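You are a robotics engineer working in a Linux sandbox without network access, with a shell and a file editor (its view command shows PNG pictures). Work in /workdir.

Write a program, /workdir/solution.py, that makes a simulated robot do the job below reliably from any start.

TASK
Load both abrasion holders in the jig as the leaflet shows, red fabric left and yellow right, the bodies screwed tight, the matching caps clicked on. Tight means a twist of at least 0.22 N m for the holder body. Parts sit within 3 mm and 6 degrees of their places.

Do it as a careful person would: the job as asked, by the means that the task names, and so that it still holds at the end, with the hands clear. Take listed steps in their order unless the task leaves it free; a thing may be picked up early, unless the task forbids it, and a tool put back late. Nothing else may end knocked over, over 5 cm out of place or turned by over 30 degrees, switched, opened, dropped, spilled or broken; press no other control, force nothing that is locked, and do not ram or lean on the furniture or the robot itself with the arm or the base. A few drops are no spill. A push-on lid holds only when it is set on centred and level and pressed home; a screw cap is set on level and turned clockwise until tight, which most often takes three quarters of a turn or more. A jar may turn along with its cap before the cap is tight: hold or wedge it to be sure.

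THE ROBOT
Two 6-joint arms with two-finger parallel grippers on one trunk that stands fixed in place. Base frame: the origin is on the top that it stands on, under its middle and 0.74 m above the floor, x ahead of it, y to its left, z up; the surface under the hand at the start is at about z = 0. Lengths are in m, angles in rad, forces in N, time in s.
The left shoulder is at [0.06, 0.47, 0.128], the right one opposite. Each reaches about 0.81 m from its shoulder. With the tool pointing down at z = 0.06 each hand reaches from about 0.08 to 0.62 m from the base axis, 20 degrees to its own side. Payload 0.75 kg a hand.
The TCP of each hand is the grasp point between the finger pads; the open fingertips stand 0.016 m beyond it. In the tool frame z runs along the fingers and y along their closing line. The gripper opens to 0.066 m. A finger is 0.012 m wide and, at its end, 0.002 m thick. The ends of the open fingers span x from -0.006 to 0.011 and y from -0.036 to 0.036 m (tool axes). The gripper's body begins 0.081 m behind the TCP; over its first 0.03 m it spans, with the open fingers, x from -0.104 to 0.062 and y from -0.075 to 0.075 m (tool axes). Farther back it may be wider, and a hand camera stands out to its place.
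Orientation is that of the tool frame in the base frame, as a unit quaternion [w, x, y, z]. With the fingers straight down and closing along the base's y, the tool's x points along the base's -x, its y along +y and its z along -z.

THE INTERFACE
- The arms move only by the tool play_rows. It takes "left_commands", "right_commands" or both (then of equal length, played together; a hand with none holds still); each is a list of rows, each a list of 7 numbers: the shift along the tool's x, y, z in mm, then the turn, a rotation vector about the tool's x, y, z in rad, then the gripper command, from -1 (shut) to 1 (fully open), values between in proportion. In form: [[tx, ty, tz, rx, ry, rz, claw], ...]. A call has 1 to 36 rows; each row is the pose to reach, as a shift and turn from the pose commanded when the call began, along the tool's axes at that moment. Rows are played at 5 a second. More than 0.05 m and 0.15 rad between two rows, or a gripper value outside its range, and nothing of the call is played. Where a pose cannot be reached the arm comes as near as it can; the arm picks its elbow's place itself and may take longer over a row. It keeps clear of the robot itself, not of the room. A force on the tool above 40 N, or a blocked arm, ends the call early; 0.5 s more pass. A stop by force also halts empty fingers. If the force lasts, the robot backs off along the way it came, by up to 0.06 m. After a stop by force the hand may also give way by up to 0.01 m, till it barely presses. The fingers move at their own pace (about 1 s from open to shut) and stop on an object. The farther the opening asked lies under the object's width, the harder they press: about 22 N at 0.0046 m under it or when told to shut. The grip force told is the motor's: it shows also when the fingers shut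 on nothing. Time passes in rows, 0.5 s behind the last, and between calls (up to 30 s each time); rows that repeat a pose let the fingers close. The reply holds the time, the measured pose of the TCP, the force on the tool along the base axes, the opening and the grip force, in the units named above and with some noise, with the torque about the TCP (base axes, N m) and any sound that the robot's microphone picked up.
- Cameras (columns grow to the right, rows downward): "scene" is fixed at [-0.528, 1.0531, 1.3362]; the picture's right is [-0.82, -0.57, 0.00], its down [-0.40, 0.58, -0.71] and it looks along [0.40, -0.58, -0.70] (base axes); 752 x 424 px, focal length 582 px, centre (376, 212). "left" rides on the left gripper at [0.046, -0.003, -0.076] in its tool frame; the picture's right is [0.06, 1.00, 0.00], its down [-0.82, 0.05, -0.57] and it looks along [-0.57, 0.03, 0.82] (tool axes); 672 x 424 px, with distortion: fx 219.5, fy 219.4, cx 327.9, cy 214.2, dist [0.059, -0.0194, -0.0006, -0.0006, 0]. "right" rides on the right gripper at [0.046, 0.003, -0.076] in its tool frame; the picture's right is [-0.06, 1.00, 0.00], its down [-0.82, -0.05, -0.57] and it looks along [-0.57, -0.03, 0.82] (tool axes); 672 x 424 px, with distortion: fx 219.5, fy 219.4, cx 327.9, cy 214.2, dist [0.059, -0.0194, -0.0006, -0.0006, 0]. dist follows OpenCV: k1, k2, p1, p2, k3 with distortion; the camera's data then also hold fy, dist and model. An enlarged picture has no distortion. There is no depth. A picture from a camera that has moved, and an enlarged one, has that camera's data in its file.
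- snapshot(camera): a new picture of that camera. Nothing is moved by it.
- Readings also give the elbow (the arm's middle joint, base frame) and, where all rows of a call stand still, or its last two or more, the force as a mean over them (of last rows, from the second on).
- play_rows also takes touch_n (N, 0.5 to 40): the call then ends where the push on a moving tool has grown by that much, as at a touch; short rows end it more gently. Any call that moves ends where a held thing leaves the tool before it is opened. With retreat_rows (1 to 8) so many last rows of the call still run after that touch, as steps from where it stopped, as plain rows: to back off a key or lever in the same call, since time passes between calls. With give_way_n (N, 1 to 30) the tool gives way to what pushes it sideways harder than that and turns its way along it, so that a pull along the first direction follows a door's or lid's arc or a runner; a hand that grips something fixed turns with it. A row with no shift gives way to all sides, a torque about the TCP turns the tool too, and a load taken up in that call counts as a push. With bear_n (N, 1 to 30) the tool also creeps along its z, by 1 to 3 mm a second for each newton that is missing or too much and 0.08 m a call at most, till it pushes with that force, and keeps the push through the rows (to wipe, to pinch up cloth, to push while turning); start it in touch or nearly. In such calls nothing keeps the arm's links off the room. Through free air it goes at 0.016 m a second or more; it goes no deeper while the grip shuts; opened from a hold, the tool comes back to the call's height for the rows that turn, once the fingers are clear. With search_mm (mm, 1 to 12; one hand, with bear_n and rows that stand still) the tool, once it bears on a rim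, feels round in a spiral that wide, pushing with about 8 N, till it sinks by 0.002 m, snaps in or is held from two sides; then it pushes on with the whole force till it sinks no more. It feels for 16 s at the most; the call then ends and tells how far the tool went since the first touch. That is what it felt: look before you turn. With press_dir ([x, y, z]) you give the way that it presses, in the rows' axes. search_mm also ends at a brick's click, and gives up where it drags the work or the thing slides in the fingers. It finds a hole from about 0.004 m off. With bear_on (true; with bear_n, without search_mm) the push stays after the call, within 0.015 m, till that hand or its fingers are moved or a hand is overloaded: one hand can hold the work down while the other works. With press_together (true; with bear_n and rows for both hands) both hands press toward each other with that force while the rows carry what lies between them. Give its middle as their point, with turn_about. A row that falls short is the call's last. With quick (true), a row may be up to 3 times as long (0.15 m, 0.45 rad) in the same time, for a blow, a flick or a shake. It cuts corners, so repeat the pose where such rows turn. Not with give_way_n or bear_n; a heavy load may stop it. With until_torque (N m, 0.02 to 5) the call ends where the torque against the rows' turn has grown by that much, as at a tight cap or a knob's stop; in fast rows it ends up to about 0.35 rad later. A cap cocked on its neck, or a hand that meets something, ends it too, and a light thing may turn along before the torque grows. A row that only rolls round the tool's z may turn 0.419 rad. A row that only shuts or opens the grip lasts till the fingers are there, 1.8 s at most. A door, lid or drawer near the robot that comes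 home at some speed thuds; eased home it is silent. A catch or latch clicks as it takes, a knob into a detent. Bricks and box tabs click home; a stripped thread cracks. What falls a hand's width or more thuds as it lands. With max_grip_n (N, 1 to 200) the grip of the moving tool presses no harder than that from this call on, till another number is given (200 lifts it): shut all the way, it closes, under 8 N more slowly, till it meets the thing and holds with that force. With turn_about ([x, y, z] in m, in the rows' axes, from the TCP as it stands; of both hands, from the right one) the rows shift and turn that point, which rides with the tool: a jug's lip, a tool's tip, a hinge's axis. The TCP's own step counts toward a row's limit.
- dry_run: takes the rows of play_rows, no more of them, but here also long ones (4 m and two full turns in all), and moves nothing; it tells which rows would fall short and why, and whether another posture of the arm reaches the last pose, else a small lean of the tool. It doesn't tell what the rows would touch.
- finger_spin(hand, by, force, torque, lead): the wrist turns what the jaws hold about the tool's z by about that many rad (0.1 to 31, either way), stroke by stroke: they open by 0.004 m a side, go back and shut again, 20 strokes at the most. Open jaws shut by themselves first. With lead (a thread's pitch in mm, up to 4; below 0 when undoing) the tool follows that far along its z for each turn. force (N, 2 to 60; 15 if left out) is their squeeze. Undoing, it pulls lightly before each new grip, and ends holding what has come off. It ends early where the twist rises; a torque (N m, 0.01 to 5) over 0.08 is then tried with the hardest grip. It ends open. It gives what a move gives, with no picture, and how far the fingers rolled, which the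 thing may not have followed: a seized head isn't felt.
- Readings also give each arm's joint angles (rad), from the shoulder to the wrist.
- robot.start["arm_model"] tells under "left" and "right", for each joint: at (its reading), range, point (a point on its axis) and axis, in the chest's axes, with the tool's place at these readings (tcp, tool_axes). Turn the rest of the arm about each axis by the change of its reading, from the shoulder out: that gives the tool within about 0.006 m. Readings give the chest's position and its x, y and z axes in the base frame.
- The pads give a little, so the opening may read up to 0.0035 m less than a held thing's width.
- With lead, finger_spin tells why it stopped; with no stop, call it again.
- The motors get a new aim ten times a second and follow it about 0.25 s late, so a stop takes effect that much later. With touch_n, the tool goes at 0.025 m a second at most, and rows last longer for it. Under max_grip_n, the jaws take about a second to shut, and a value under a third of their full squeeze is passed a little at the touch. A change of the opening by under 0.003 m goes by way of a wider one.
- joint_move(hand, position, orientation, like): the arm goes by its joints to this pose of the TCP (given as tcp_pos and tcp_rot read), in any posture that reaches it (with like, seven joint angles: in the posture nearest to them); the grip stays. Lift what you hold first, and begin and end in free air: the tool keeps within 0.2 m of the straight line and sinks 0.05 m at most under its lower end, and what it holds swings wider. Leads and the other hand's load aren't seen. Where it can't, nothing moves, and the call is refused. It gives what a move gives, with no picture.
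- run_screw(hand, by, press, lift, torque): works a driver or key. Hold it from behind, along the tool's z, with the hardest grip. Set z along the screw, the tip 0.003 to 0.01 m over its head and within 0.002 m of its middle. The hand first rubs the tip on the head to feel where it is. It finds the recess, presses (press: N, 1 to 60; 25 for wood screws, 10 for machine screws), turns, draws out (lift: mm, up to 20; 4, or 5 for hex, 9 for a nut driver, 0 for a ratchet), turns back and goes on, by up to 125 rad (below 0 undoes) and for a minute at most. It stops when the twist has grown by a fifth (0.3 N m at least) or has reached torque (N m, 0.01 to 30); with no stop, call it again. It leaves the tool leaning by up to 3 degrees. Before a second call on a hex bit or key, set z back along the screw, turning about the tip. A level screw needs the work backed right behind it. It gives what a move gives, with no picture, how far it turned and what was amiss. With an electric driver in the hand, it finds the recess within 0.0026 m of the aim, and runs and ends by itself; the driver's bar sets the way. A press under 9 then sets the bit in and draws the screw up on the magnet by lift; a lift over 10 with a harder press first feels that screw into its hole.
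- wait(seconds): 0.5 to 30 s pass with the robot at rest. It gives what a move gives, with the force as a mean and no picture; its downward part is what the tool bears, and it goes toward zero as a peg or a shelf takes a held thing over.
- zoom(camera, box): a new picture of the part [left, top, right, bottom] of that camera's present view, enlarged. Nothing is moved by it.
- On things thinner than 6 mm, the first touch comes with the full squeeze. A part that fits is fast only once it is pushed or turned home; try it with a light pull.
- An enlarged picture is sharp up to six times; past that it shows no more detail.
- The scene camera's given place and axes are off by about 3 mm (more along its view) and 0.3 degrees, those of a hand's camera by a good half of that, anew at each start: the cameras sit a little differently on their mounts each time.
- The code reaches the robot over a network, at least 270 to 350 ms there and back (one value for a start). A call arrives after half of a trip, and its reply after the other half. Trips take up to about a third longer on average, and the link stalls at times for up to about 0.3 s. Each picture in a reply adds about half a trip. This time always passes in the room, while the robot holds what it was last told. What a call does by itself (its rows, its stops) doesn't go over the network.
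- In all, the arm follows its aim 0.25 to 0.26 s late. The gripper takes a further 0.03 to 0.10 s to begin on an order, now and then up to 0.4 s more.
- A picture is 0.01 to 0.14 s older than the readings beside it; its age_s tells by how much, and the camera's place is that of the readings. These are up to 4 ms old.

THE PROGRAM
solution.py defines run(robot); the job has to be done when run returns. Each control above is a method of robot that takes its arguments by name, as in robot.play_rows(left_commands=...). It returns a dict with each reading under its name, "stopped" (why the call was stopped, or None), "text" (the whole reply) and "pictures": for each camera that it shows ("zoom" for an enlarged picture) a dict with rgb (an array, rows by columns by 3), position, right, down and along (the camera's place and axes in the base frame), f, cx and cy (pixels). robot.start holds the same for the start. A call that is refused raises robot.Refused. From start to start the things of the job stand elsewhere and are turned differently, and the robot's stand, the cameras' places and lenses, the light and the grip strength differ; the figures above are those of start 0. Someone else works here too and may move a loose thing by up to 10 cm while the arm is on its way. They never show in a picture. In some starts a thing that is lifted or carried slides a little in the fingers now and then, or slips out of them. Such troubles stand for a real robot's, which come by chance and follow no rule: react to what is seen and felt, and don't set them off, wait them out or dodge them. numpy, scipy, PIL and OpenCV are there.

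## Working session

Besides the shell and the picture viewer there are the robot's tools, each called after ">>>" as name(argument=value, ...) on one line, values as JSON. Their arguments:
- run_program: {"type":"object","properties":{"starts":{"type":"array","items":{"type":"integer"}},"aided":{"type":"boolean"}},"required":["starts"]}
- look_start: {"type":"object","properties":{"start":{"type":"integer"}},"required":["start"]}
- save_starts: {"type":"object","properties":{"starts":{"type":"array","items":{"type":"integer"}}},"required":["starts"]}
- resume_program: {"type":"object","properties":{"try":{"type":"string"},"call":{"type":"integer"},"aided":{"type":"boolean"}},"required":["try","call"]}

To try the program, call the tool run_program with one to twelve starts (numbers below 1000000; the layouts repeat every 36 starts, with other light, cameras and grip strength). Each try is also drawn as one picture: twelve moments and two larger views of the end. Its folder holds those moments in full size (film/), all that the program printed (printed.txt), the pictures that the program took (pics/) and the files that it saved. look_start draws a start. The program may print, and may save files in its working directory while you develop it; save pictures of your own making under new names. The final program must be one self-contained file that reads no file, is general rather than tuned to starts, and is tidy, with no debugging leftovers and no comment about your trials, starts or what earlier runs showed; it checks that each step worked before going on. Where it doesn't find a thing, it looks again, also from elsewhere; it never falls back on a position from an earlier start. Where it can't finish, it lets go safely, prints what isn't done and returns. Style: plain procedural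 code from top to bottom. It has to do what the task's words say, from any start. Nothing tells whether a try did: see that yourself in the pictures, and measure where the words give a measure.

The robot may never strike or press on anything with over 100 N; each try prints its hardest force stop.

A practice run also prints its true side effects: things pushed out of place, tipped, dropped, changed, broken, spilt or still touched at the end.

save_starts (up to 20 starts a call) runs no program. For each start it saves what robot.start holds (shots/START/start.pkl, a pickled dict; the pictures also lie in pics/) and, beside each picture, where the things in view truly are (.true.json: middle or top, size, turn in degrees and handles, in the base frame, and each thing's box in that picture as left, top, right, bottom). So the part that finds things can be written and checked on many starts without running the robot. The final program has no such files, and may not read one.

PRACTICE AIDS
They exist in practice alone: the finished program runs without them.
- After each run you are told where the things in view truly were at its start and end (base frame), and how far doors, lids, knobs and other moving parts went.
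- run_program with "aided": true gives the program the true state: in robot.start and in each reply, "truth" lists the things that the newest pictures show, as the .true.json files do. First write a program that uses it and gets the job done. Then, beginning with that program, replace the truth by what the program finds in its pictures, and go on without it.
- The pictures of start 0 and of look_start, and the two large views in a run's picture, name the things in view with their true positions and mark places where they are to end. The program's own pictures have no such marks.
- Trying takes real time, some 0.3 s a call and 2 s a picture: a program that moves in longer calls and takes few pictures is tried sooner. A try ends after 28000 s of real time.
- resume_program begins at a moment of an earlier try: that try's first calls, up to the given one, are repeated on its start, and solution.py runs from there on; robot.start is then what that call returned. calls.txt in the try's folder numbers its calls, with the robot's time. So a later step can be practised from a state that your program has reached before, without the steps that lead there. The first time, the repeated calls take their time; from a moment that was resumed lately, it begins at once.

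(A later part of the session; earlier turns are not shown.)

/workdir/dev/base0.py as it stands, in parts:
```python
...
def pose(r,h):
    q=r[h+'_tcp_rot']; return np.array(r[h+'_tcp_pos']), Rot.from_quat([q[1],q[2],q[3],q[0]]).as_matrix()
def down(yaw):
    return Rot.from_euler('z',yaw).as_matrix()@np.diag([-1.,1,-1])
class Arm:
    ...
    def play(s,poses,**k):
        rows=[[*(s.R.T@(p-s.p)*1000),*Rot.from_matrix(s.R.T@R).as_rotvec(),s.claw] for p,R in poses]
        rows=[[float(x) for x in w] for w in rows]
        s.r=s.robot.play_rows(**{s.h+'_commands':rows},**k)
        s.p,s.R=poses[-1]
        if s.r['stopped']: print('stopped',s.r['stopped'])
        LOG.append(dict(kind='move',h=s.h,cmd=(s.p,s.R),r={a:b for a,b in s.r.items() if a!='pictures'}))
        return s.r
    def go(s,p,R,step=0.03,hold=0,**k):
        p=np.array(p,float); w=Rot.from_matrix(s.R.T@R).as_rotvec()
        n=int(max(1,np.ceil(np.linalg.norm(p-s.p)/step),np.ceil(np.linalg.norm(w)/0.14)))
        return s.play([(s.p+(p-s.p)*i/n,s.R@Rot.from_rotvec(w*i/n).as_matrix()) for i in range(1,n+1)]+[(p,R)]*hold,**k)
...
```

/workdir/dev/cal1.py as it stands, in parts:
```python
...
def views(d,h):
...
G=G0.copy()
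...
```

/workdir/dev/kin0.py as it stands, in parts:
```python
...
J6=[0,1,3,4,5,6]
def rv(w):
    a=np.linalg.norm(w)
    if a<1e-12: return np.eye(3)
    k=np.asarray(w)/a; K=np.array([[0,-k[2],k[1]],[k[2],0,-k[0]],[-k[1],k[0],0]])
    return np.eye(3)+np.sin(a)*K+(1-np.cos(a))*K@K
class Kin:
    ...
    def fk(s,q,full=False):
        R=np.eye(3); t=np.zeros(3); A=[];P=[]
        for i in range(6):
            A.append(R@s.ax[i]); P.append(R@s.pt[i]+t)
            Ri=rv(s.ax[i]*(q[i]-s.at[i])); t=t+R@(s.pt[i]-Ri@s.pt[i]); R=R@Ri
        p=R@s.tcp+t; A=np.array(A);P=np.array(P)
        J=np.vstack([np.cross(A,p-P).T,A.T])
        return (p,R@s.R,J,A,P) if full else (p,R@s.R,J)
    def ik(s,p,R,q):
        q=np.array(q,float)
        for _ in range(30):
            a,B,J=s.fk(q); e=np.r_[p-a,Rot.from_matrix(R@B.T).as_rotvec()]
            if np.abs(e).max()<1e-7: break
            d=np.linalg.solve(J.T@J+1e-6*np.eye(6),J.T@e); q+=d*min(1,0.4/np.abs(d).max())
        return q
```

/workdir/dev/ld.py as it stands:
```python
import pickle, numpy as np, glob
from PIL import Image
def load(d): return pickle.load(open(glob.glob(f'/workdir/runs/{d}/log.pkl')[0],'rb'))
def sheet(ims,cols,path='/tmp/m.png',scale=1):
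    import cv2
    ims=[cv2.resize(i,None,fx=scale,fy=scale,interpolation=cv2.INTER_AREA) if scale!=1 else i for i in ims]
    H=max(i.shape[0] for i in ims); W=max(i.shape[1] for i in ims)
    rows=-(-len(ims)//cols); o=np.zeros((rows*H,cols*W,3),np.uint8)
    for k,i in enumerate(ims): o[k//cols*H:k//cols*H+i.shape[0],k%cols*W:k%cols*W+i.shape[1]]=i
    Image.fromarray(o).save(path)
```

View /tmp/m.png

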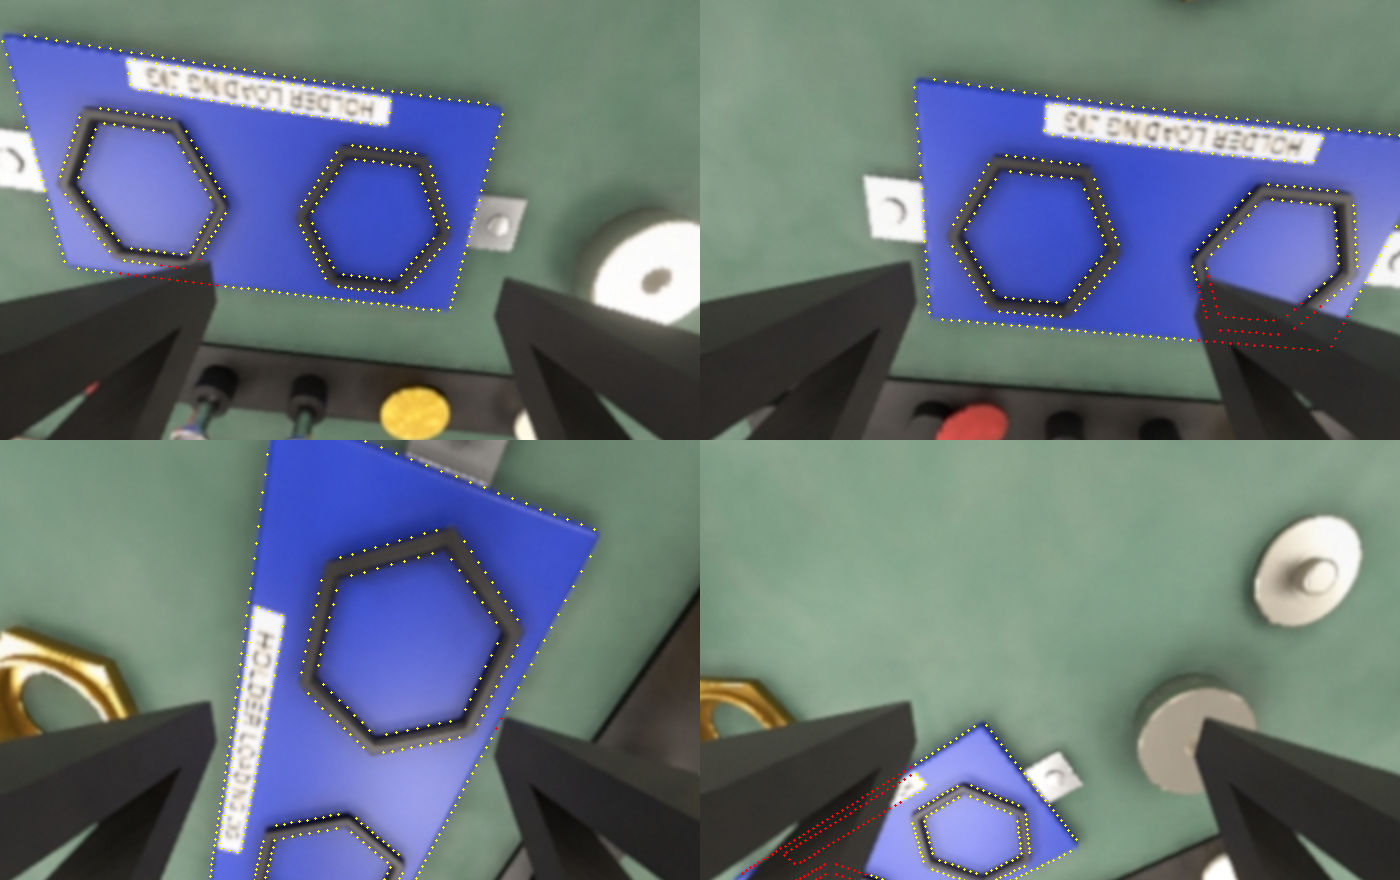

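```bash
cd /workdir/dev; cat > cal2.py <<'EOF'
import cal1
from cal1 import *
from kin0 import *
from base0 import pose
cal1.G[:]=np.load('G.npy')
out={}
for d in('005_start7','005_start2'):
  for h in('left','right'):
    D,V=views(d,h)
    for v in V: v['c'].pop('img'); v['e']['c'].pop('rgb'); v['idx']=[i for i,e in enumerate(D['log']) if e is v['e']][0]
    out[d,h]=(dict((k,v) for k,v in D['start'].items() if k!='pictures'),V)
pickle.dump(out,open('views.pkl','wb'))
EOF
cat > cal3.py <<'EOF'
from ld import *
from vis0 import *
from kin0 import *
from base0 import pose
np.set_printoptions(suppress=True,linewidth=200)
out=pickle.load(open('views.pkl','rb'))
for (d,h),(st,V) in out.items():
    K=Kin(st,h); print(d,h)
    M=[]
    for v in V:
        p,R=pose(v['e']['r'],h); M.append(np.r_[R.T@(v['c']['p']-p),Rot.from_matrix(R.T@v['c']['R']).as_rotvec()])
    M=np.array(M); m=M.mean(0); print('mount',np.round(m,4),np.round(M.std(0),4))
    Rm=rv(m[3:]); 
    for v in V:
        q=np.array(v['e']['r'][h+'_joint angles'])[J6]
        Rr=v['c']['R']@Rm.T; pr=v['c']['p']-Rr@m[:3]; Rt=v['R']@Rm.T; pt=v['p']+v['J']-Rt@m[:3]
        q0=K.ik(pr,Rr,q); q1=K.ik(pt,Rt,q); qc=K.ik(*v['e']['cmd'],q)
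        v.update(q=q0,qt=q1,qc=qc,pr=pr,Rr=Rr,pt=pt,Rt=Rt)
        if d=='005_start7' : print(np.round(q0,2),'dp',np.round((pt-pr)*1000,1),'dr',np.round(Rot.from_matrix(Rt@Rr.T).as_rotvec(degrees=True),1),'dq',np.round((q1-q0)*1000).astype(int),'sd',np.round(np.sqrt(np.diag(v['cov']))[[0,3]]*[1000,57],2))
pickle.dump(out,open('views2.pkl','wb'))
EOF
export OMP_NUM_THREADS=1 OPENBLAS_NUM_THREADS=1; python3 cal2.py; python3 cal3.py
```

```text
005_start7 left
mount [ 0.0464 -0.0034 -0.0766 -0.4902 -0.4617  1.4605] [0.0005 0.0002 0.0002 0.0008 0.001  0.0009]
[ 1.24  0.27  1.31 -0.01  1.57  1.24] dp [-3.4 -2.8  4.3] dr [-1.3  1.5  2.9] dq [-5 -4 -8 32 -1 45] sd [0.85 0.11]
[ 1.24  0.3   1.5  -0.01  1.35  1.24] dp [-4.2 -3.2  4.2] dr [-1.4  1.3  3.1] dq [-2 -8 -1 31 -6 45] sd [0.43 0.07]
[ 1.24  0.38  1.62 -0.01  1.14  1.25] dp [-4.3 -3.8  3.6] dr [-1.4  1.4  3.4] dq [-2 -8  0 33 -8 45] sd [0.19 0.04]
[ 1.3   0.67  1.13 -0.01  1.35  1.3 ] dp [-4.3 -2.9  4.4] dr [-1.6  1.5  3. ] dq [ -3 -13   8  34 -14  42] sd [0.2  0.05]
[ 1.3   0.67  0.97 -0.01  1.55  1.3 ] dp [-4.  -2.4  4. ] dr [-1.5  1.2  2.9] dq [ -3 -13   9  30 -15  46] sd [0.38 0.07]
[ 1.3   0.67  0.97 -0.01  1.55  0.6 ] dp [-4.3 -1.9  3.8] dr [-1.4  1.1  2.9] dq [ -2 -15  14  28 -17  47] sd [0.34 0.06]
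[ 1.25  0.34  1.49 -0.01  1.35 -0.15] dp [-3.3 -1.6  3.6] dr [-1.5  1.3  3.1] dq [ -6 -13   7  32 -12  41] sd [0.5  0.06]
[ 1.24  0.37  1.6  -0.01  1.18 -0.15] dp [-3.8 -2.2  3.4] dr [-1.5  1.2  3.3] dq [ -3 -12   8  31 -13  43] sd [0.27 0.05]
[ 1.24  0.34  1.51 -0.01  1.35  0.54] dp [-4.7 -2.9  3.7] dr [-1.3  0.9  3.2] dq [  1 -10   2  25  -9  50] sd [0.63 0.09]
[ 1.27  0.45  1.27 -0.01  1.43  1.78] dp [-3.6 -3.   3.7] dr [-1.5  1.4  3. ] dq [ -4  -9   2  32 -12  44] sd [0.45 0.07]
[ 1.28 -0.04  1.98 -0.01  1.23  0.6 ] dp [-4.9 -2.7  4.3] dr [-1.4  1.5  3.4] dq [ -3 -11  -3  35  -2  43] sd [0.72 0.12]
[ 1.28  0.03  2.08 -0.01  1.03 -0.11] dp [-4.6 -2.6  3.5] dr [-1.4  1.1  3.5] dq [  1 -13   3  29  -8  48] sd [0.29 0.05]
[ 1.28 -0.08  1.8  -0.01  1.45 -0.11] dp [-3.9 -1.   3.1] dr [-1.6  1.4  3. ] dq [ -8 -15   6  33 -11  40] sd [0.82 0.1 ]
[ 0.9  -0.14  1.85 -0.01  1.46 -0.5 ] dp [-3.1 -1.2  2.1] dr [-1.8  0.7  3. ] dq [ -9 -16   9  29 -11  40] sd [1.  0.1]
[ 0.9  -0.08  2.09 -0.01  1.13 -0.5 ] dp [-3.2 -2.   3.3] dr [-1.5  0.5  3.3] dq [ -3 -16   6  26  -5  44] sd [0.57 0.09]
[ 1.29 -0.41  2.25 -0.01  1.31  0.09] dp [-5.8 -1.7  4.5] dr [-1.4  1.4  3.3] dq [ -1 -16  -3  32   3  48] sd [0.6 0.1]
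[ 1.38  0.48  0.72 -0.01  1.95  1.37] dp [-5.2 -1.7  3.9] dr [-1.2  1.1  2.4] dq [ 2 -8 -1 25 -9 52] sd [1.39 0.22]
[ 1.39  0.77  0.31 -0.01  2.07  1.47] dp [-5.4 -1.6  3.8] dr [-1.3  1.   2.3] dq [  3 -27  38  23 -30  53] sd [1.07 0.21]
[ 1.14  0.12  1.39 -0.01  1.66  1.02] dp [-2.6 -2.1  3.3] dr [-1.5  1.4  2.8] dq [-9 -6 -3 35 -5 41] sd [1.16 0.11]
[ 1.14  0.12  1.62 -0.01  1.43  1.02] dp [-2.7 -2.6  3.1] dr [-1.6  1.5  3. ] dq [-9 -7 -1 36 -7 38] sd [0.64 0.07]
[ 1.14  0.12  1.4  -0.01  1.66  1.02] dp [-2.2 -2.3  3.4] dr [-1.5  1.5  2.7] dq [-10  -4  -6  35  -3  39] sd [1.21 0.11]
005_start7 right
mount [ 0.046   0.0029 -0.0772 -0.4711 -0.4972  1.5756] [0.0002 0.0004 0.0013 0.0042 0.0036 0.0018]
[ 1.26  0.35  1.2  -0.01  1.6   1.26] dp [-10.9   2.5   1.1] dr [ 3.4  4.3 -1.7] dq [-15 -30  44  89 -47  14] sd [0.92 0.11]
[ 1.26  0.37  1.39 -0.01  1.38  1.26] dp [-9.9  3.7  1.4] dr [ 3.3  4.2 -2.7] dq [-15 -21  31  90 -41  14] sd [0.48 0.07]
[ 1.26  0.44  1.52 -0.01  1.18  1.26] dp [-8.8  4.7  1.3] dr [ 3.1  4.1 -3.7] dq [-15 -15  22  92 -37  13] sd [0.2  0.05]
[ 1.3   0.75  0.99 -0.01  1.41  1.31] dp [-9.   3.   2.3] dr [ 3.2  4.5 -2.7] dq [-16 -28  46  93 -50  12] sd [0.21 0.05]
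[ 1.31  0.76  0.79 -0.01  1.63  1.31] dp [-9.1  2.   2. ] dr [ 3.1  4.5 -1.8] dq [-16 -39  65  91 -58  13] sd [0.43 0.07]
[ 1.31  0.76  0.78 -0.02  1.63  0.61] dp [-10.2   1.8   1.5] dr [ 3.2  4.4 -1.7] dq [-14 -43  74  89 -64  16] sd [0.37 0.06]
[ 1.26  0.41  1.38 -0.02  1.38 -0.13] dp [-11.5   3.2   1.1] dr [ 3.2  4.2 -2.9] dq [-12 -24  36  89 -43  17] sd [0.48 0.07]
[ 1.26  0.43  1.51 -0.02  1.21 -0.13] dp [-10.5   4.2   1.1] dr [ 3.2  4.  -3.5] dq [-12 -19  28  90 -41  17] sd [0.28 0.05]
[ 1.26  0.41  1.41 -0.02  1.37  0.56] dp [-11.2   4.1   1.2] dr [ 3.1  4.  -3.1] dq [-11 -20  28  87 -38  20] sd [0.46 0.07]
[ 1.28  0.53  1.15 -0.01  1.48  1.78] dp [-9.2  2.5  1.5] dr [ 3.3  4.4 -2.3] dq [-17 -28  44  91 -49  12] sd [0.48 0.08]
[ 1.3   0.03  1.9  -0.02  1.24  0.61] dp [-13.1   5.1   2. ] dr [ 2.8  4.4 -3.6] dq [-10 -15  13  94 -24  20] sd [0.49 0.08]
[ 1.3   0.08  2.02 -0.02  1.05 -0.08] dp [-12.6   4.7   1.2] dr [ 2.8  4.  -4.3] dq [ -7 -15  17  93 -30  20] sd [0.27 0.06]
[ 1.3  -0.02  1.74 -0.02  1.46 -0.09] dp [-14.2   3.6   2.3] dr [ 2.9  4.7 -2.5] dq [-11 -20  17  93 -24  18] sd [0.76 0.1 ]
[ 0.95 -0.09  1.79 -0.02  1.46 -0.45] dp [-11.    5.2   0.4] dr [ 4.4  3.3 -2.4] dq [-20 -27  29  93 -31   8] sd [0.94 0.1 ]
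[ 0.94 -0.03  2.03 -0.02  1.13 -0.45] dp [-9.6  6.   0.3] dr [ 4.1  2.9 -3.8] dq [-16 -20  24  93 -31  10] sd [0.51 0.07]
[ 1.31 -0.34  2.2  -0.02  1.3   0.12] dp [-16.3   4.7   1.8] dr [ 2.9  4.5 -3.2] dq [ -4 -21  13  94 -21  25] sd [0.56 0.09]
[ 1.39  0.65  0.41 -0.02  2.08  1.37] dp [-10.3  -1.7   1.4] dr [2.9 4.1 0.4] dq [ -13 -103  183   88 -118   18] sd [1.43 0.22]
[ 1.39  0.74  0.28 -0.02  2.12  1.4 ] dp [-10.   -1.1   3.2] dr [3.2 4.  0.4] dq [ -12 -139  251   87 -155   18] sd [1.27 0.2 ]
[ 1.12  0.11  1.35 -0.02  1.73  0.94] dp [-10.3   3.6   1.3] dr [ 3.7  4.  -1.3] dq [-20 -24  28  93 -31  11] sd [1.17 0.1 ]
[ 1.12  0.09  1.58 -0.02  1.49  0.95] dp [-10.1   4.5   1. ] dr [ 3.8  4.1 -2.3] dq [-20 -21  26  94 -33   9] sd [0.69 0.07]
[ 1.12  0.1   1.35 -0.02  1.72  0.95] dp [-10.9   3.3   0.8] dr [ 3.8  3.9 -1.2] dq [-18 -28  35  92 -37  12] sd [1.31 0.11]
005_start2 left
mount [ 0.0459 -0.0032 -0.0765 -0.4905 -0.4619  1.461 ] [0.0003 0.0005 0.0004 0.0007 0.001  0.0005]
005_start2 right
mount [ 0.0463  0.0032 -0.0767 -0.4693 -0.4993  1.5754] [0.0003 0.0003 0.0003 0.001  0.0011 0.0006]
```

```bash
cd /workdir/dev; cat > cal4.py <<'EOF'
from ld import *
from vis0 import *
from kin0 import *
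np.set_printoptions(suppress=True,linewidth=200)
out=pickle.load(open('views2.pkl','rb'))
def grav(K,q):
    p,R,J,A,P=K.fk(q,True)
    C=[(P[1]+P[2])/2,(P[2]+P[4])/2,P[4]+(p-P[4])*0.45]; m=[0.8,0.9,0.9]; t=np.zeros(6)
    for j in range(1,6):
        for c,mm,first in zip(C,m,(1,3,5)):
            if j<=first: t[j]+=np.cross(c-P[j],[0,0,-9.81*mm])@A[j]
    return t
names=['off']*6+['jig']*3+['mp']*3+['mr']*3+['flex']*3+['base']*3+['btilt']*2+['back']*6+['gain']*6
def run(d,use,show=False):
  for h in('left','right'):
    st,V=out[d,h]; K=Kin(st,h); sg=1 if h=='left' else -1
    V=[v for v in V if np.linalg.norm(v['pt']-v['pr'])<0.03]
    for v in V:
        v['g']=grav(K,v['q']); v['L']=np.linalg.cholesky(np.linalg.inv(v['cov']+np.diag([1e-8]*3+[2e-7]*3))).T
        v['Mp']=v['Rr'].T@(v['c']['p']-v['pr']); v['MR']=v['Rr'].T@v['c']['R']
        J=K.fk(v['q'])[2]; r=v['e']['r']; v['tau']=J.T@np.r_[r[h+'_force'],r[h+'_torque']]
    sd=np.array([{'off':.1,'jig':.02,'mp':.002,'mr':.003,'flex':.02,'base':.01,'btilt':.02,'back':.005,'gain':.02}[n]*(1 if n in use else 1e-6) for n in names])
    if 'jig' in use: sd[8]=0.002
    def err(x,v):
        q=v['q']+x[:6]; q[[1,2,4]]+=x[15:18]*v['g'][[1,2,4]]; q+=x[23:29]*np.tanh((v['qc']-v['q']+[0,.015,0,-.005,0,0])/0.005)+x[29:35]*(v['q']-[1.2,.3,1.5,0,1.4,.6])
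        p,R,_=K.fk(q); B=rv([x[21],x[22],0]); p=B@(p-K.pt[1])+K.pt[1]+x[18:21]; R=B@R
        pc=p+R@(v['Mp']+x[9:12]); Rc=R@rv(x[12:15])@v['MR']; Z=rv([0,0,x[8]])
        return np.r_[pc-(Z@v['p']+v['J']+[x[6],x[7],0]),Rot.from_matrix(Rc@(Z@v['R']).T).as_rotvec()]
    s=least_squares(lambda y:np.concatenate([v['L']@err(y*sd,v) for v in V]+[y]),np.zeros(len(sd)),loss='soft_l1')
    x=s.x*sd; E=np.array([err(x,v) for v in V]); T=np.array([e[:3]+np.cross(e[3:],v['J']-v['p']-v['J']) for e,v in zip(E,V)])
    print(d,h,len(V),'cost',round(s.cost,1),'rms at jig mm',np.round(T.std(0)*1000,2),'deg',np.round(np.degrees(E[:,3:].std(0)),2))
    print('     ',{n:np.round(x[[i for i,a in enumerate(names) if a==n]]*1000,1).tolist() for n in use})
for use in (['off','jig','mp','mr'],['off','jig','mp','mr','flex'],['off','jig','mp','mr','flex','back'],['off','jig','mp','mr','flex','back','base','btilt','gain']):
    for d in('005_start7','005_start2'): run(d,use)
    print()
EOF
export OMP_NUM_THREADS=1 OPENBLAS_NUM_THREADS=1; time python3 cal4.py
```

```text
005_start7 left 21 cost 92.4 rms at jig mm [0.25 0.24 0.26] deg [0.09 0.2  0.05]
      {'off': [-7.8, -4.0, -7.2, 24.1, -9.5, 41.4], 'jig': [4.0, -1.6, -0.1], 'mp': [0.8, -0.5, 0.2], 'mr': [-0.6, 1.3, 0.0]}
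005_start7 right 21 cost 116.3 rms at jig mm [0.48 0.53 0.51] deg [0.16 0.12 0.1 ]
      {'off': [-24.6, -2.9, -13.9, 86.0, -14.3, 7.2], 'jig': [7.6, 5.5, 0.1], 'mp': [-0.6, 0.9, 4.6], 'mr': [-1.3, 1.2, -0.1]}
005_start2 left 19 cost 324.6 rms at jig mm [0.19 7.27 0.45] deg [0.22 0.24 0.07]
      {'off': [-11.6, -5.3, 10.2, 44.6, 30.3, -8.5], 'jig': [-8.7, -3.7, -0.8], 'mp': [-0.7, -0.0, -0.4], 'mr': [-0.1, 4.0, 0.0]}
005_start2 right 21 cost 38.8 rms at jig mm [0.18 0.28 0.21] deg [0.12 0.15 0.04]
      {'off': [-14.2, -1.8, 4.7, 39.5, -31.8, 11.6], 'jig': [5.4, 1.9, 0.0], 'mp': [-2.3, 1.1, 0.4], 'mr': [-0.9, 1.7, -0.1]}

005_start7 left 21 cost 90.8 rms at jig mm [0.27 0.23 0.25] deg [0.09 0.2  0.05]
      {'off': [-7.8, -3.7, -12.2, 24.2, -8.9, 41.4], 'jig': [3.9, -1.6, -0.1], 'mp': [0.8, -0.5, 0.3], 'mr': [-0.5, 1.3, 0.0], 'flex': [-0.0, 1.2, 14.6]}
005_start7 right 21 cost 113.7 rms at jig mm [0.49 0.49 0.48] deg [0.15 0.12 0.1 ]
      {'off': [-24.8, 0.6, -19.9, 86.3, -14.5, 6.9], 'jig': [7.7, 5.8, 0.1], 'mp': [-0.5, 0.9, 4.2], 'mr': [-1.5, 0.9, -0.1], 'flex': [-0.2, 1.2, 1.0]}
005_start2 left 19 cost 320.4 rms at jig mm [0.22 7.23 0.44] deg [0.21 0.24 0.07]
      {'off': [-10.6, -11.8, 14.1, 44.3, 30.8, -7.3], 'jig': [-9.4, -3.3, -0.7], 'mp': [-0.8, -0.0, 0.4], 'mr': [0.1, 4.5, 0.0], 'flex': [0.4, -0.3, 6.6]}
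005_start2 right 21 cost 37.8 rms at jig mm [0.16 0.28 0.21] deg [0.11 0.14 0.04]
      {'off': [-14.8, 1.8, 2.2, 39.7, -31.9, 11.0], 'jig': [5.8, 2.3, 0.0], 'mp': [-2.3, 1.1, 0.1], 'mr': [-0.8, 1.5, -0.1], 'flex': [-0.2, 0.2, 1.6]}

005_start7 left 21 cost 84.8 rms at jig mm [0.3  0.22 0.26] deg [0.1  0.2  0.05]
      {'off': [-7.4, -5.7, -14.7, 19.3, -8.0, 41.8], 'jig': [3.3, -1.2, -0.1], 'mp': [0.9, -0.4, 0.3], 'mr': [0.4, 0.8, -0.0], 'flex': [0.1, 2.2, 9.0], 'back': [0.1, 0.1, 0.2, 7.1, -0.1, 0.6]}
005_start7 right 21 cost 108.0 rms at jig mm [0.43 0.5  0.48] deg [0.15 0.12 0.1 ]
      {'off': [-24.4, 0.8, -20.4, 85.5, -15.3, 7.8], 'jig': [7.5, 6.0, 0.1], 'mp': [-0.5, 1.0, 4.0], 'mr': [-1.3, 1.0, -0.1], 'flex': [-0.3, 1.5, -5.2], 'back': [0.4, 0.1, 0.0, 1.4, -0.1, 1.6]}
005_start2 left 19 cost 312.6 rms at jig mm [0.21 7.22 0.4 ] deg [0.21 0.24 0.07]
      {'off': [-10.4, -12.1, 13.9, 44.4, 29.8, -6.8], 'jig': [-9.3, -3.4, -0.5], 'mp': [-0.9, -0.0, 0.1], 'mr': [-0.1, 4.8, 0.0], 'flex': [0.4, -0.0, 6.0], 'back': [-0.3, 0.6, 0.2, -0.3, -0.1, -0.8]}
005_start2 right 21 cost 34.0 rms at jig mm [0.16 0.24 0.19] deg [0.11 0.14 0.03]
      {'off': [-14.5, 1.4, 1.6, 40.7, -31.9, 11.1], 'jig': [5.7, 2.1, 0.0], 'mp': [-2.2, 1.1, -0.0], 'mr': [-0.9, 1.4, -0.1], 'flex': [-0.2, 0.5, 1.2], 'back': [-0.4, 0.2, -0.0, 1.3, 0.3, -0.5]}

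005_start7 left 21 cost 47.6 rms at jig mm [0.17 0.18 0.22] deg [0.1  0.2  0.04]
      {'off': [-7.8, -5.6, -13.0, 22.3, -8.9, 41.6], 'jig': [3.0, -1.6, -0.0], 'mp': [0.9, -0.5, -0.1], 'mr': [-1.3, 1.0, 0.0], 'flex': [0.8, 0.8, 7.3], 'back': [0.1, 0.1, 0.1, -0.2, 0.3, -0.1], 'base': [-0.8, 0.4, 0.9], 'btilt': [-2.4, 8.2], 'gain': [-0.1, -4.4, 1.1, -0.4, -0.2, 0.1]}
005_start7 right 21 cost 72.1 rms at jig mm [0.51 0.43 0.34] deg [0.08 0.11 0.07]
      {'off': [-24.4, -11.6, -25.7, 83.6, -8.4, 8.0], 'jig': [6.5, 5.8, 0.0], 'mp': [-0.5, 1.3, 0.5], 'mr': [0.7, 0.5, -0.1], 'flex': [2.3, -0.0, -20.1], 'back': [0.6, -0.0, -0.1, 2.2, 0.0, 0.9], 'base': [-1.6, -1.4, -4.7], 'btilt': [2.6, 4.8], 'gain': [-3.1, -14.5, 2.1, -7.2, -4.4, 0.5]}
005_start2 left 19 cost 302.1 rms at jig mm [0.21 7.23 0.3 ] deg [0.19 0.23 0.07]
      {'off': [-10.3, -10.6, 23.8, 43.0, 28.6, -6.6], 'jig': [-7.7, -2.2, -0.6], 'mp': [-1.0, -0.0, 0.4], 'mr': [-0.4, 5.8, 0.0], 'flex': [1.5, -1.8, 1.0], 'back': [-0.3, 0.4, 0.2, -0.2, -0.2, -0.8], 'base': [1.8, 0.5, -0.1], 'btilt': [-11.4, -2.4], 'gain': [2.8, -6.8, -2.2, -3.9, -0.8, -0.1]}
005_start2 right 21 cost 28.8 rms at jig mm [0.14 0.2  0.17] deg [0.09 0.15 0.03]
      {'off': [-14.2, -12.4, 5.9, 41.0, -30.6, 11.5], 'jig': [4.7, 2.0, 0.0], 'mp': [-2.3, 1.0, -0.3], 'mr': [-1.3, 2.2, -0.1], 'flex': [2.3, -1.3, 0.8], 'back': [-0.4, 0.2, -0.0, 1.1, 0.3, -0.4], 'base': [-1.2, -0.5, -0.7], 'btilt': [1.6, -3.1], 'gain': [-0.4, -15.1, 0.7, 1.5, 0.4, -0.1]}

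real	5m7.748s
user	4m48.781s
sys	0m0.186s
```

```bash
cd /workdir
cat > dev/e2.py <<'EOF'
def run(robot):
    sp=[t['centre'] for t in robot.start['truth'] if t['name']=='spindle']
    J=np.mean(sp,0)*[1,1,0]-[0.10,0,0]
    A={h:Arm(robot,h) for h in ('left','right')}
    for h,sg in (('left',1),('right',-1)):
        a=A[h]; a.go([0.30,sg*0.40,0.22],down(0))
    out=[]
    for h,sg in (('left',1),('right',-1)):
        a=A[h]; K=Kin(robot.start,h)
        a.go(J+[0,sg*0.08,0.15],down(0)); a.go(J+[0,sg*0.05,0.05],down(0),hold=2)
        q0=K.ik(a.p,a.R,np.array(a.r[h+'_joint angles'])[J6])
        def cmd(Q,tag):
            r=a.play([K.fk(q)[:2] for q in Q]); p,R=pose(r,h)
            out.append((h,tag,Q[-1]-q0,K.ik(p,R,q0)-q0,p-K.fk(Q[-1])[0],r[h+'_force']))
        if h=='left':
          for j,st,n in ((0,.001,8),(1,-.005,12),(2,.003,8),(3,.004,8),(4,.003,8)):
            for k in list(range(1,n+1))+list(range(n-1,-n//2-1,-1))+[0]:
                q=q0.copy(); q[j]+=st*k; cmd([q],('step',j))
        rng=np.random.default_rng(1)
        D=np.array([.006,.035,.018,.025,.015,.02]); off=np.array([0,-.015,0,0,0,0])
        for mode in ('d2','d4','down'):
            for k in range(8):
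                q=K.ik(K.fk(q0)[0]+np.r_[rng.uniform(-.003,.003,2),0],down(0),q0)
                if mode=='down':
                    p,R,_=K.fk(q); Q=[K.ik(p+[0.004*s,0,0.03*s],R,q) for s in (.5,1,1,.75,.5,.25,.1,0,0)]
                else:
                    m=1 if mode=='d2' else 2; n=16//m
                    Q=[q+off+D*(1-i/n)*(-1)**i for i in range(n) for _ in range(m)]+[q+off]*2
                cmd(Q,(mode,k))
        a.go(J+[0,sg*0.08,0.15],down(0)); a.go([0.30,sg*0.40,0.22],down(0))
    pickle.dump(out,open('log.pkl','wb'))
EOF
(cat dev/base0.py dev/kin0.py dev/e2.py) > solution.py
```

```text
(no output)
```

>>> run_program(starts=[7,4], aided=true)

```text
start 7: the program ran to its end; ended at 324 s after 173 calls; force stops 0; side effects: none; picture: runs/006_start7/film.png
truly, at the start (base frame, m): ring nut middle [0.405, 0.296, 0.007], turned 163.0 degrees; red fabric disc middle [0.313, -0.064, 0.015], turned 94.0 degrees; foam disc middle [0.308, 0.173, 0.021], turned 92.0 degrees; steel insert middle [0.183, 0.25, 0.009], turned 5.0 degrees; spindle middle [0.312, 0.036, 0.051], turned 90.0 degrees; loading weight middle [0.218, 0.186, 0.012], turned -94.0 degrees; ring nut middle [0.104, 0.003, 0.007], turned -125.0 degrees; yellow fabric disc middle [0.312, 0.097, 0.02], turned 90.0 degrees; foam disc middle [0.314, -0.137, 0.017], turned 98.0 degrees; steel insert middle [0.2, -0.228, 0.009], turned -52.0 degrees; spindle middle [0.312, -0.016, 0.051], turned 90.0 degrees; loading weight middle [0.079, -0.296, 0.012], turned -104.0 degrees; holder body middle [0.047, 0.295, 0.021], turned 22.0 degrees; red marker cap middle [0.353, -0.395, 0.008], turned -44.0 degrees; holder body middle [0.348, -0.286, 0.021], turned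 -115.0 degrees; yellow marker cap middle [0.26, 0.296, 0.008], turned -141.0 degrees
truly, at the end (base frame, m): ring nut middle [0.405, 0.296, 0.007], turned 163.0 degrees; red fabric disc middle [0.313, -0.064, 0.015], turned 94.0 degrees; foam disc middle [0.308, 0.173, 0.021], turned 92.0 degrees; steel insert middle [0.183, 0.25, 0.009], turned 5.0 degrees; spindle middle [0.312, 0.036, 0.051], turned 90.0 degrees; loading weight middle [0.218, 0.186, 0.012], turned -94.0 degrees; ring nut middle [0.104, 0.003, 0.007], turned -125.0 degrees; yellow fabric disc middle [0.312, 0.097, 0.02], turned 90.0 degrees; foam disc middle [0.314, -0.137, 0.017], turned 98.0 degrees; steel insert middle [0.2, -0.228, 0.009], turned -52.0 degrees; spindle middle [0.312, -0.016, 0.051], turned 90.0 degrees; loading weight middle [0.079, -0.296, 0.012], turned -104.0 degrees; holder body middle [0.047, 0.295, 0.021], turned 22.0 degrees; red marker cap middle [0.353, -0.395, 0.008], turned -44.0 degrees; holder body middle [0.348, -0.286, 0.021], turned -115.0 degrees; yellow marker cap middle [0.26, 0.296, 0.008], turned -141.0 degrees

start 4: the program crashed; ended at 139 s after 120 calls; force stops 0; side effects: none; picture: runs/006_start4/film.png
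truly, at the start (base frame, m): ring nut middle [0.112, 0.093, 0.007], turned -80.0 degrees; red fabric disc middle [0.364, -0.141, 0.02], turned 89.0 degrees; foam disc middle [0.366, 0.121, 0.021], turned 90.0 degrees; steel insert middle [0.248, 0.16, 0.009], turned -87.0 degrees; spindle middle [0.362, -0.014, 0.051], turned 90.0 degrees; loading weight middle [0.251, 0.279, 0.012], turned -78.0 degrees; ring nut middle [0.284, -0.217, 0.007], turned -110.0 degrees; yellow fabric disc middle [0.362, 0.055, 0.02], turned 90.0 degrees; foam disc middle [0.362, -0.205, 0.021], turned 90.0 degrees; steel insert middle [0.196, -0.426, 0.009], turned 167.0 degrees; spindle middle [0.362, -0.066, 0.051], turned 90.0 degrees; loading weight middle [0.428, -0.311, 0.012], turned -8.0 degrees; holder body middle [0.158, 0.274, 0.021], turned 64.0 degrees; red marker cap middle [0.137, -0.143, 0.008], turned -99.0 degrees; holder body middle [0.372, -0.506, 0.021], turned -1.0 degrees; yellow marker cap middle [0.126, -0.017, 0.008], turned 174.0 degrees
truly, at the end (base frame, m): ring nut middle [0.112, 0.093, 0.007], turned -80.0 degrees; red fabric disc middle [0.364, -0.141, 0.02], turned 89.0 degrees; foam disc middle [0.366, 0.121, 0.021], turned 90.0 degrees; steel insert middle [0.248, 0.16, 0.009], turned -87.0 degrees; spindle middle [0.362, -0.014, 0.051], turned 90.0 degrees; loading weight middle [0.251, 0.279, 0.012], turned -78.0 degrees; ring nut middle [0.284, -0.217, 0.007], turned -110.0 degrees; yellow fabric disc middle [0.362, 0.055, 0.02], turned 90.0 degrees; foam disc middle [0.362, -0.205, 0.021], turned 90.0 degrees; steel insert middle [0.196, -0.426, 0.009], turned 167.0 degrees; spindle middle [0.362, -0.066, 0.051], turned 90.0 degrees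; loading weight middle [0.428, -0.311, 0.012], turned -8.0 degrees; holder body middle [0.158, 0.274, 0.021], turned 64.0 degrees; red marker cap middle [0.137, -0.143, 0.008], turned -99.0 degrees; holder body middle [0.372, -0.506, 0.021], turned -1.0 degrees; yellow marker cap middle [0.126, -0.017, 0.008], turned 174.0 degrees
Traceback (most recent call last):
  File "solution.py", line 94, in run
    cmd(Q,(mode,k))
    ~~~^^^^^^^^^^^^
  File "solution.py", line 78, in cmd
    r=a.play([K.fk(q)[:2] for q in Q]); p,R=pose(r,h)
  File "solution.py", line 14, in play
    s.r=s.robot.play_rows(**{s.h+'_commands':rows},**k)
        ~~~~~~~~~~~~~~~~~^^^^^^^^^^^^^^^^^^^^^^^^^^^^^^
Refused: row 2 steps farther than a row can; nothing moved
```

```bash
cd /workdir/dev; python3 -c "
from ld import *
np.set_printoptions(suppress=True,linewidth=250)
for d in('006_start7','006_start4'):
  O=load(d); print(d)
  for j in range(5):
    E=[e for e in O if e[1]==('step',j)]
    print(j,' '.join('%d:%.1f'%(round(e[2][j]*1000),e[3][j]*1000) for e in E))
  for h in('left','right'):
    for m in('d2','d4','down'):
        E=[e for e in O if e[1][0]==m and e[0]==h]; P=np.array([e[4] for e in E])*1000; Q=np.array([e[3]-e[2] for e in E])*1000
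        print(h,m,'mean',P.mean(0).round(1),'sd',P.std(0).round(2),Q.mean(0).round(1),Q.std(0).round(1))
"
```

```text
006_start7
0 1:-1.7 2:-1.4 3:-1.0 4:-0.3 5:-0.2 6:2.0 7:5.5 8:5.9 7:6.0 6:6.5 5:6.4 4:6.4 3:1.9 2:1.5 1:1.3 0:0.6 -1:1.0 -2:1.0 -3:1.0 -4:1.2 0:-0.4
1 -5:7.6 -10:7.2 -15:7.0 -20:6.9 -25:6.7 -30:6.3 -35:3.9 -40:-2.4 -45:-6.7 -50:-16.0 -55:-19.9 -60:-21.6 -55:-25.1 -50:-25.8 -45:-26.3 -40:-26.5 -35:-26.2 -30:-25.2 -25:-24.6 -20:-18.4 -15:-17.5 -10:-10.1 -5:-4.8 0:5.0 5:5.1 10:8.7 15:12.7 20:20.5 25:20.9 30:30.1 0:30.7
2 3:-0.2 6:4.7 9:4.8 12:5.8 15:10.9 18:12.0 21:14.7 24:17.9 21:20.1 18:18.4 15:18.1 12:17.6 9:15.7 6:13.8 3:13.2 0:10.8 -3:3.0 -6:2.2 -9:0.3 -12:-4.3 0:-1.3
3 4:-11.4 8:-4.3 12:-4.3 16:-0.9 20:-0.9 24:9.1 28:9.1 32:16.2 28:16.2 24:16.2 20:7.0 16:7.0 12:7.0 8:-0.1 4:-0.2 0:-9.3 -4:-14.3 -8:-18.5 -12:-26.3 -16:-26.3 0:-20.0
4 3:2.2 6:2.5 9:2.3 12:13.7 15:14.0 18:13.8 21:20.0 24:20.3 21:20.3 18:20.6 15:21.3 12:17.4 9:15.4 6:16.1 3:9.4 0:9.9 -3:1.2 -6:1.2 -9:1.9 -12:-6.5 0:-4.3
left d2 mean [ 1.7  3.1 -8.6] sd [0.48 0.75 1.81] [ -1.   18.7   1.6 -12.6   2.    5.4] [1.2 4.6 1.9 1.4 1.6 2.5]
left d4 mean [ 1.9  3.2 -8.6] sd [0.8  1.01 0.8 ] [ -1.2  17.7   3.3 -13.3  -0.5   4.3] [1.5 2.1 3.8 1.6 1.5 2.7]
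left down mean [3.4 0.9 0.7] sd [0.26 0.55 0.74] [-3.9  1.3 -4.6 -9.8  5.4 -0.6] [0.6 1.3 3.  0.7 2.4 0.6]
right d2 mean [ 1.9 -2.9 -9.6] sd [0.83 0.46 1.55] [  0.8  20.7   0.4 -17.    1.9   7.3] [1.2 3.  2.7 1.3 2.7 2. ]
right d4 mean [ 1.7 -2.6 -8.6] sd [0.71 0.68 1.63] [  2.   18.6   0.6 -18.1   1.4   6.7] [1.4 4.  3.4 1.7 3.1 2.4]
right down mean [ 3.8 -0.7  1.2] sd [0.37 0.46 0.79] [ -0.2  -0.4  -3.7 -20.2   2.9  10. ] [0.6 1.9 2.9 0.4 1.9 0.6]Traceback (most recent call last):
  File "<string>", line 5, in <module>
    O=load(d); print(d)
  File "/workdir/dev/ld.py", line 3, in load
    def load(d): return pickle.load(open(glob.glob(f'/workdir/runs/{d}/log.pkl')[0],'rb'))
                                         ~~~~~~~~~~~~~~~~~~~~~~~~~~~~~~~~~~~~~~~^^^
IndexError: list index out of range
```

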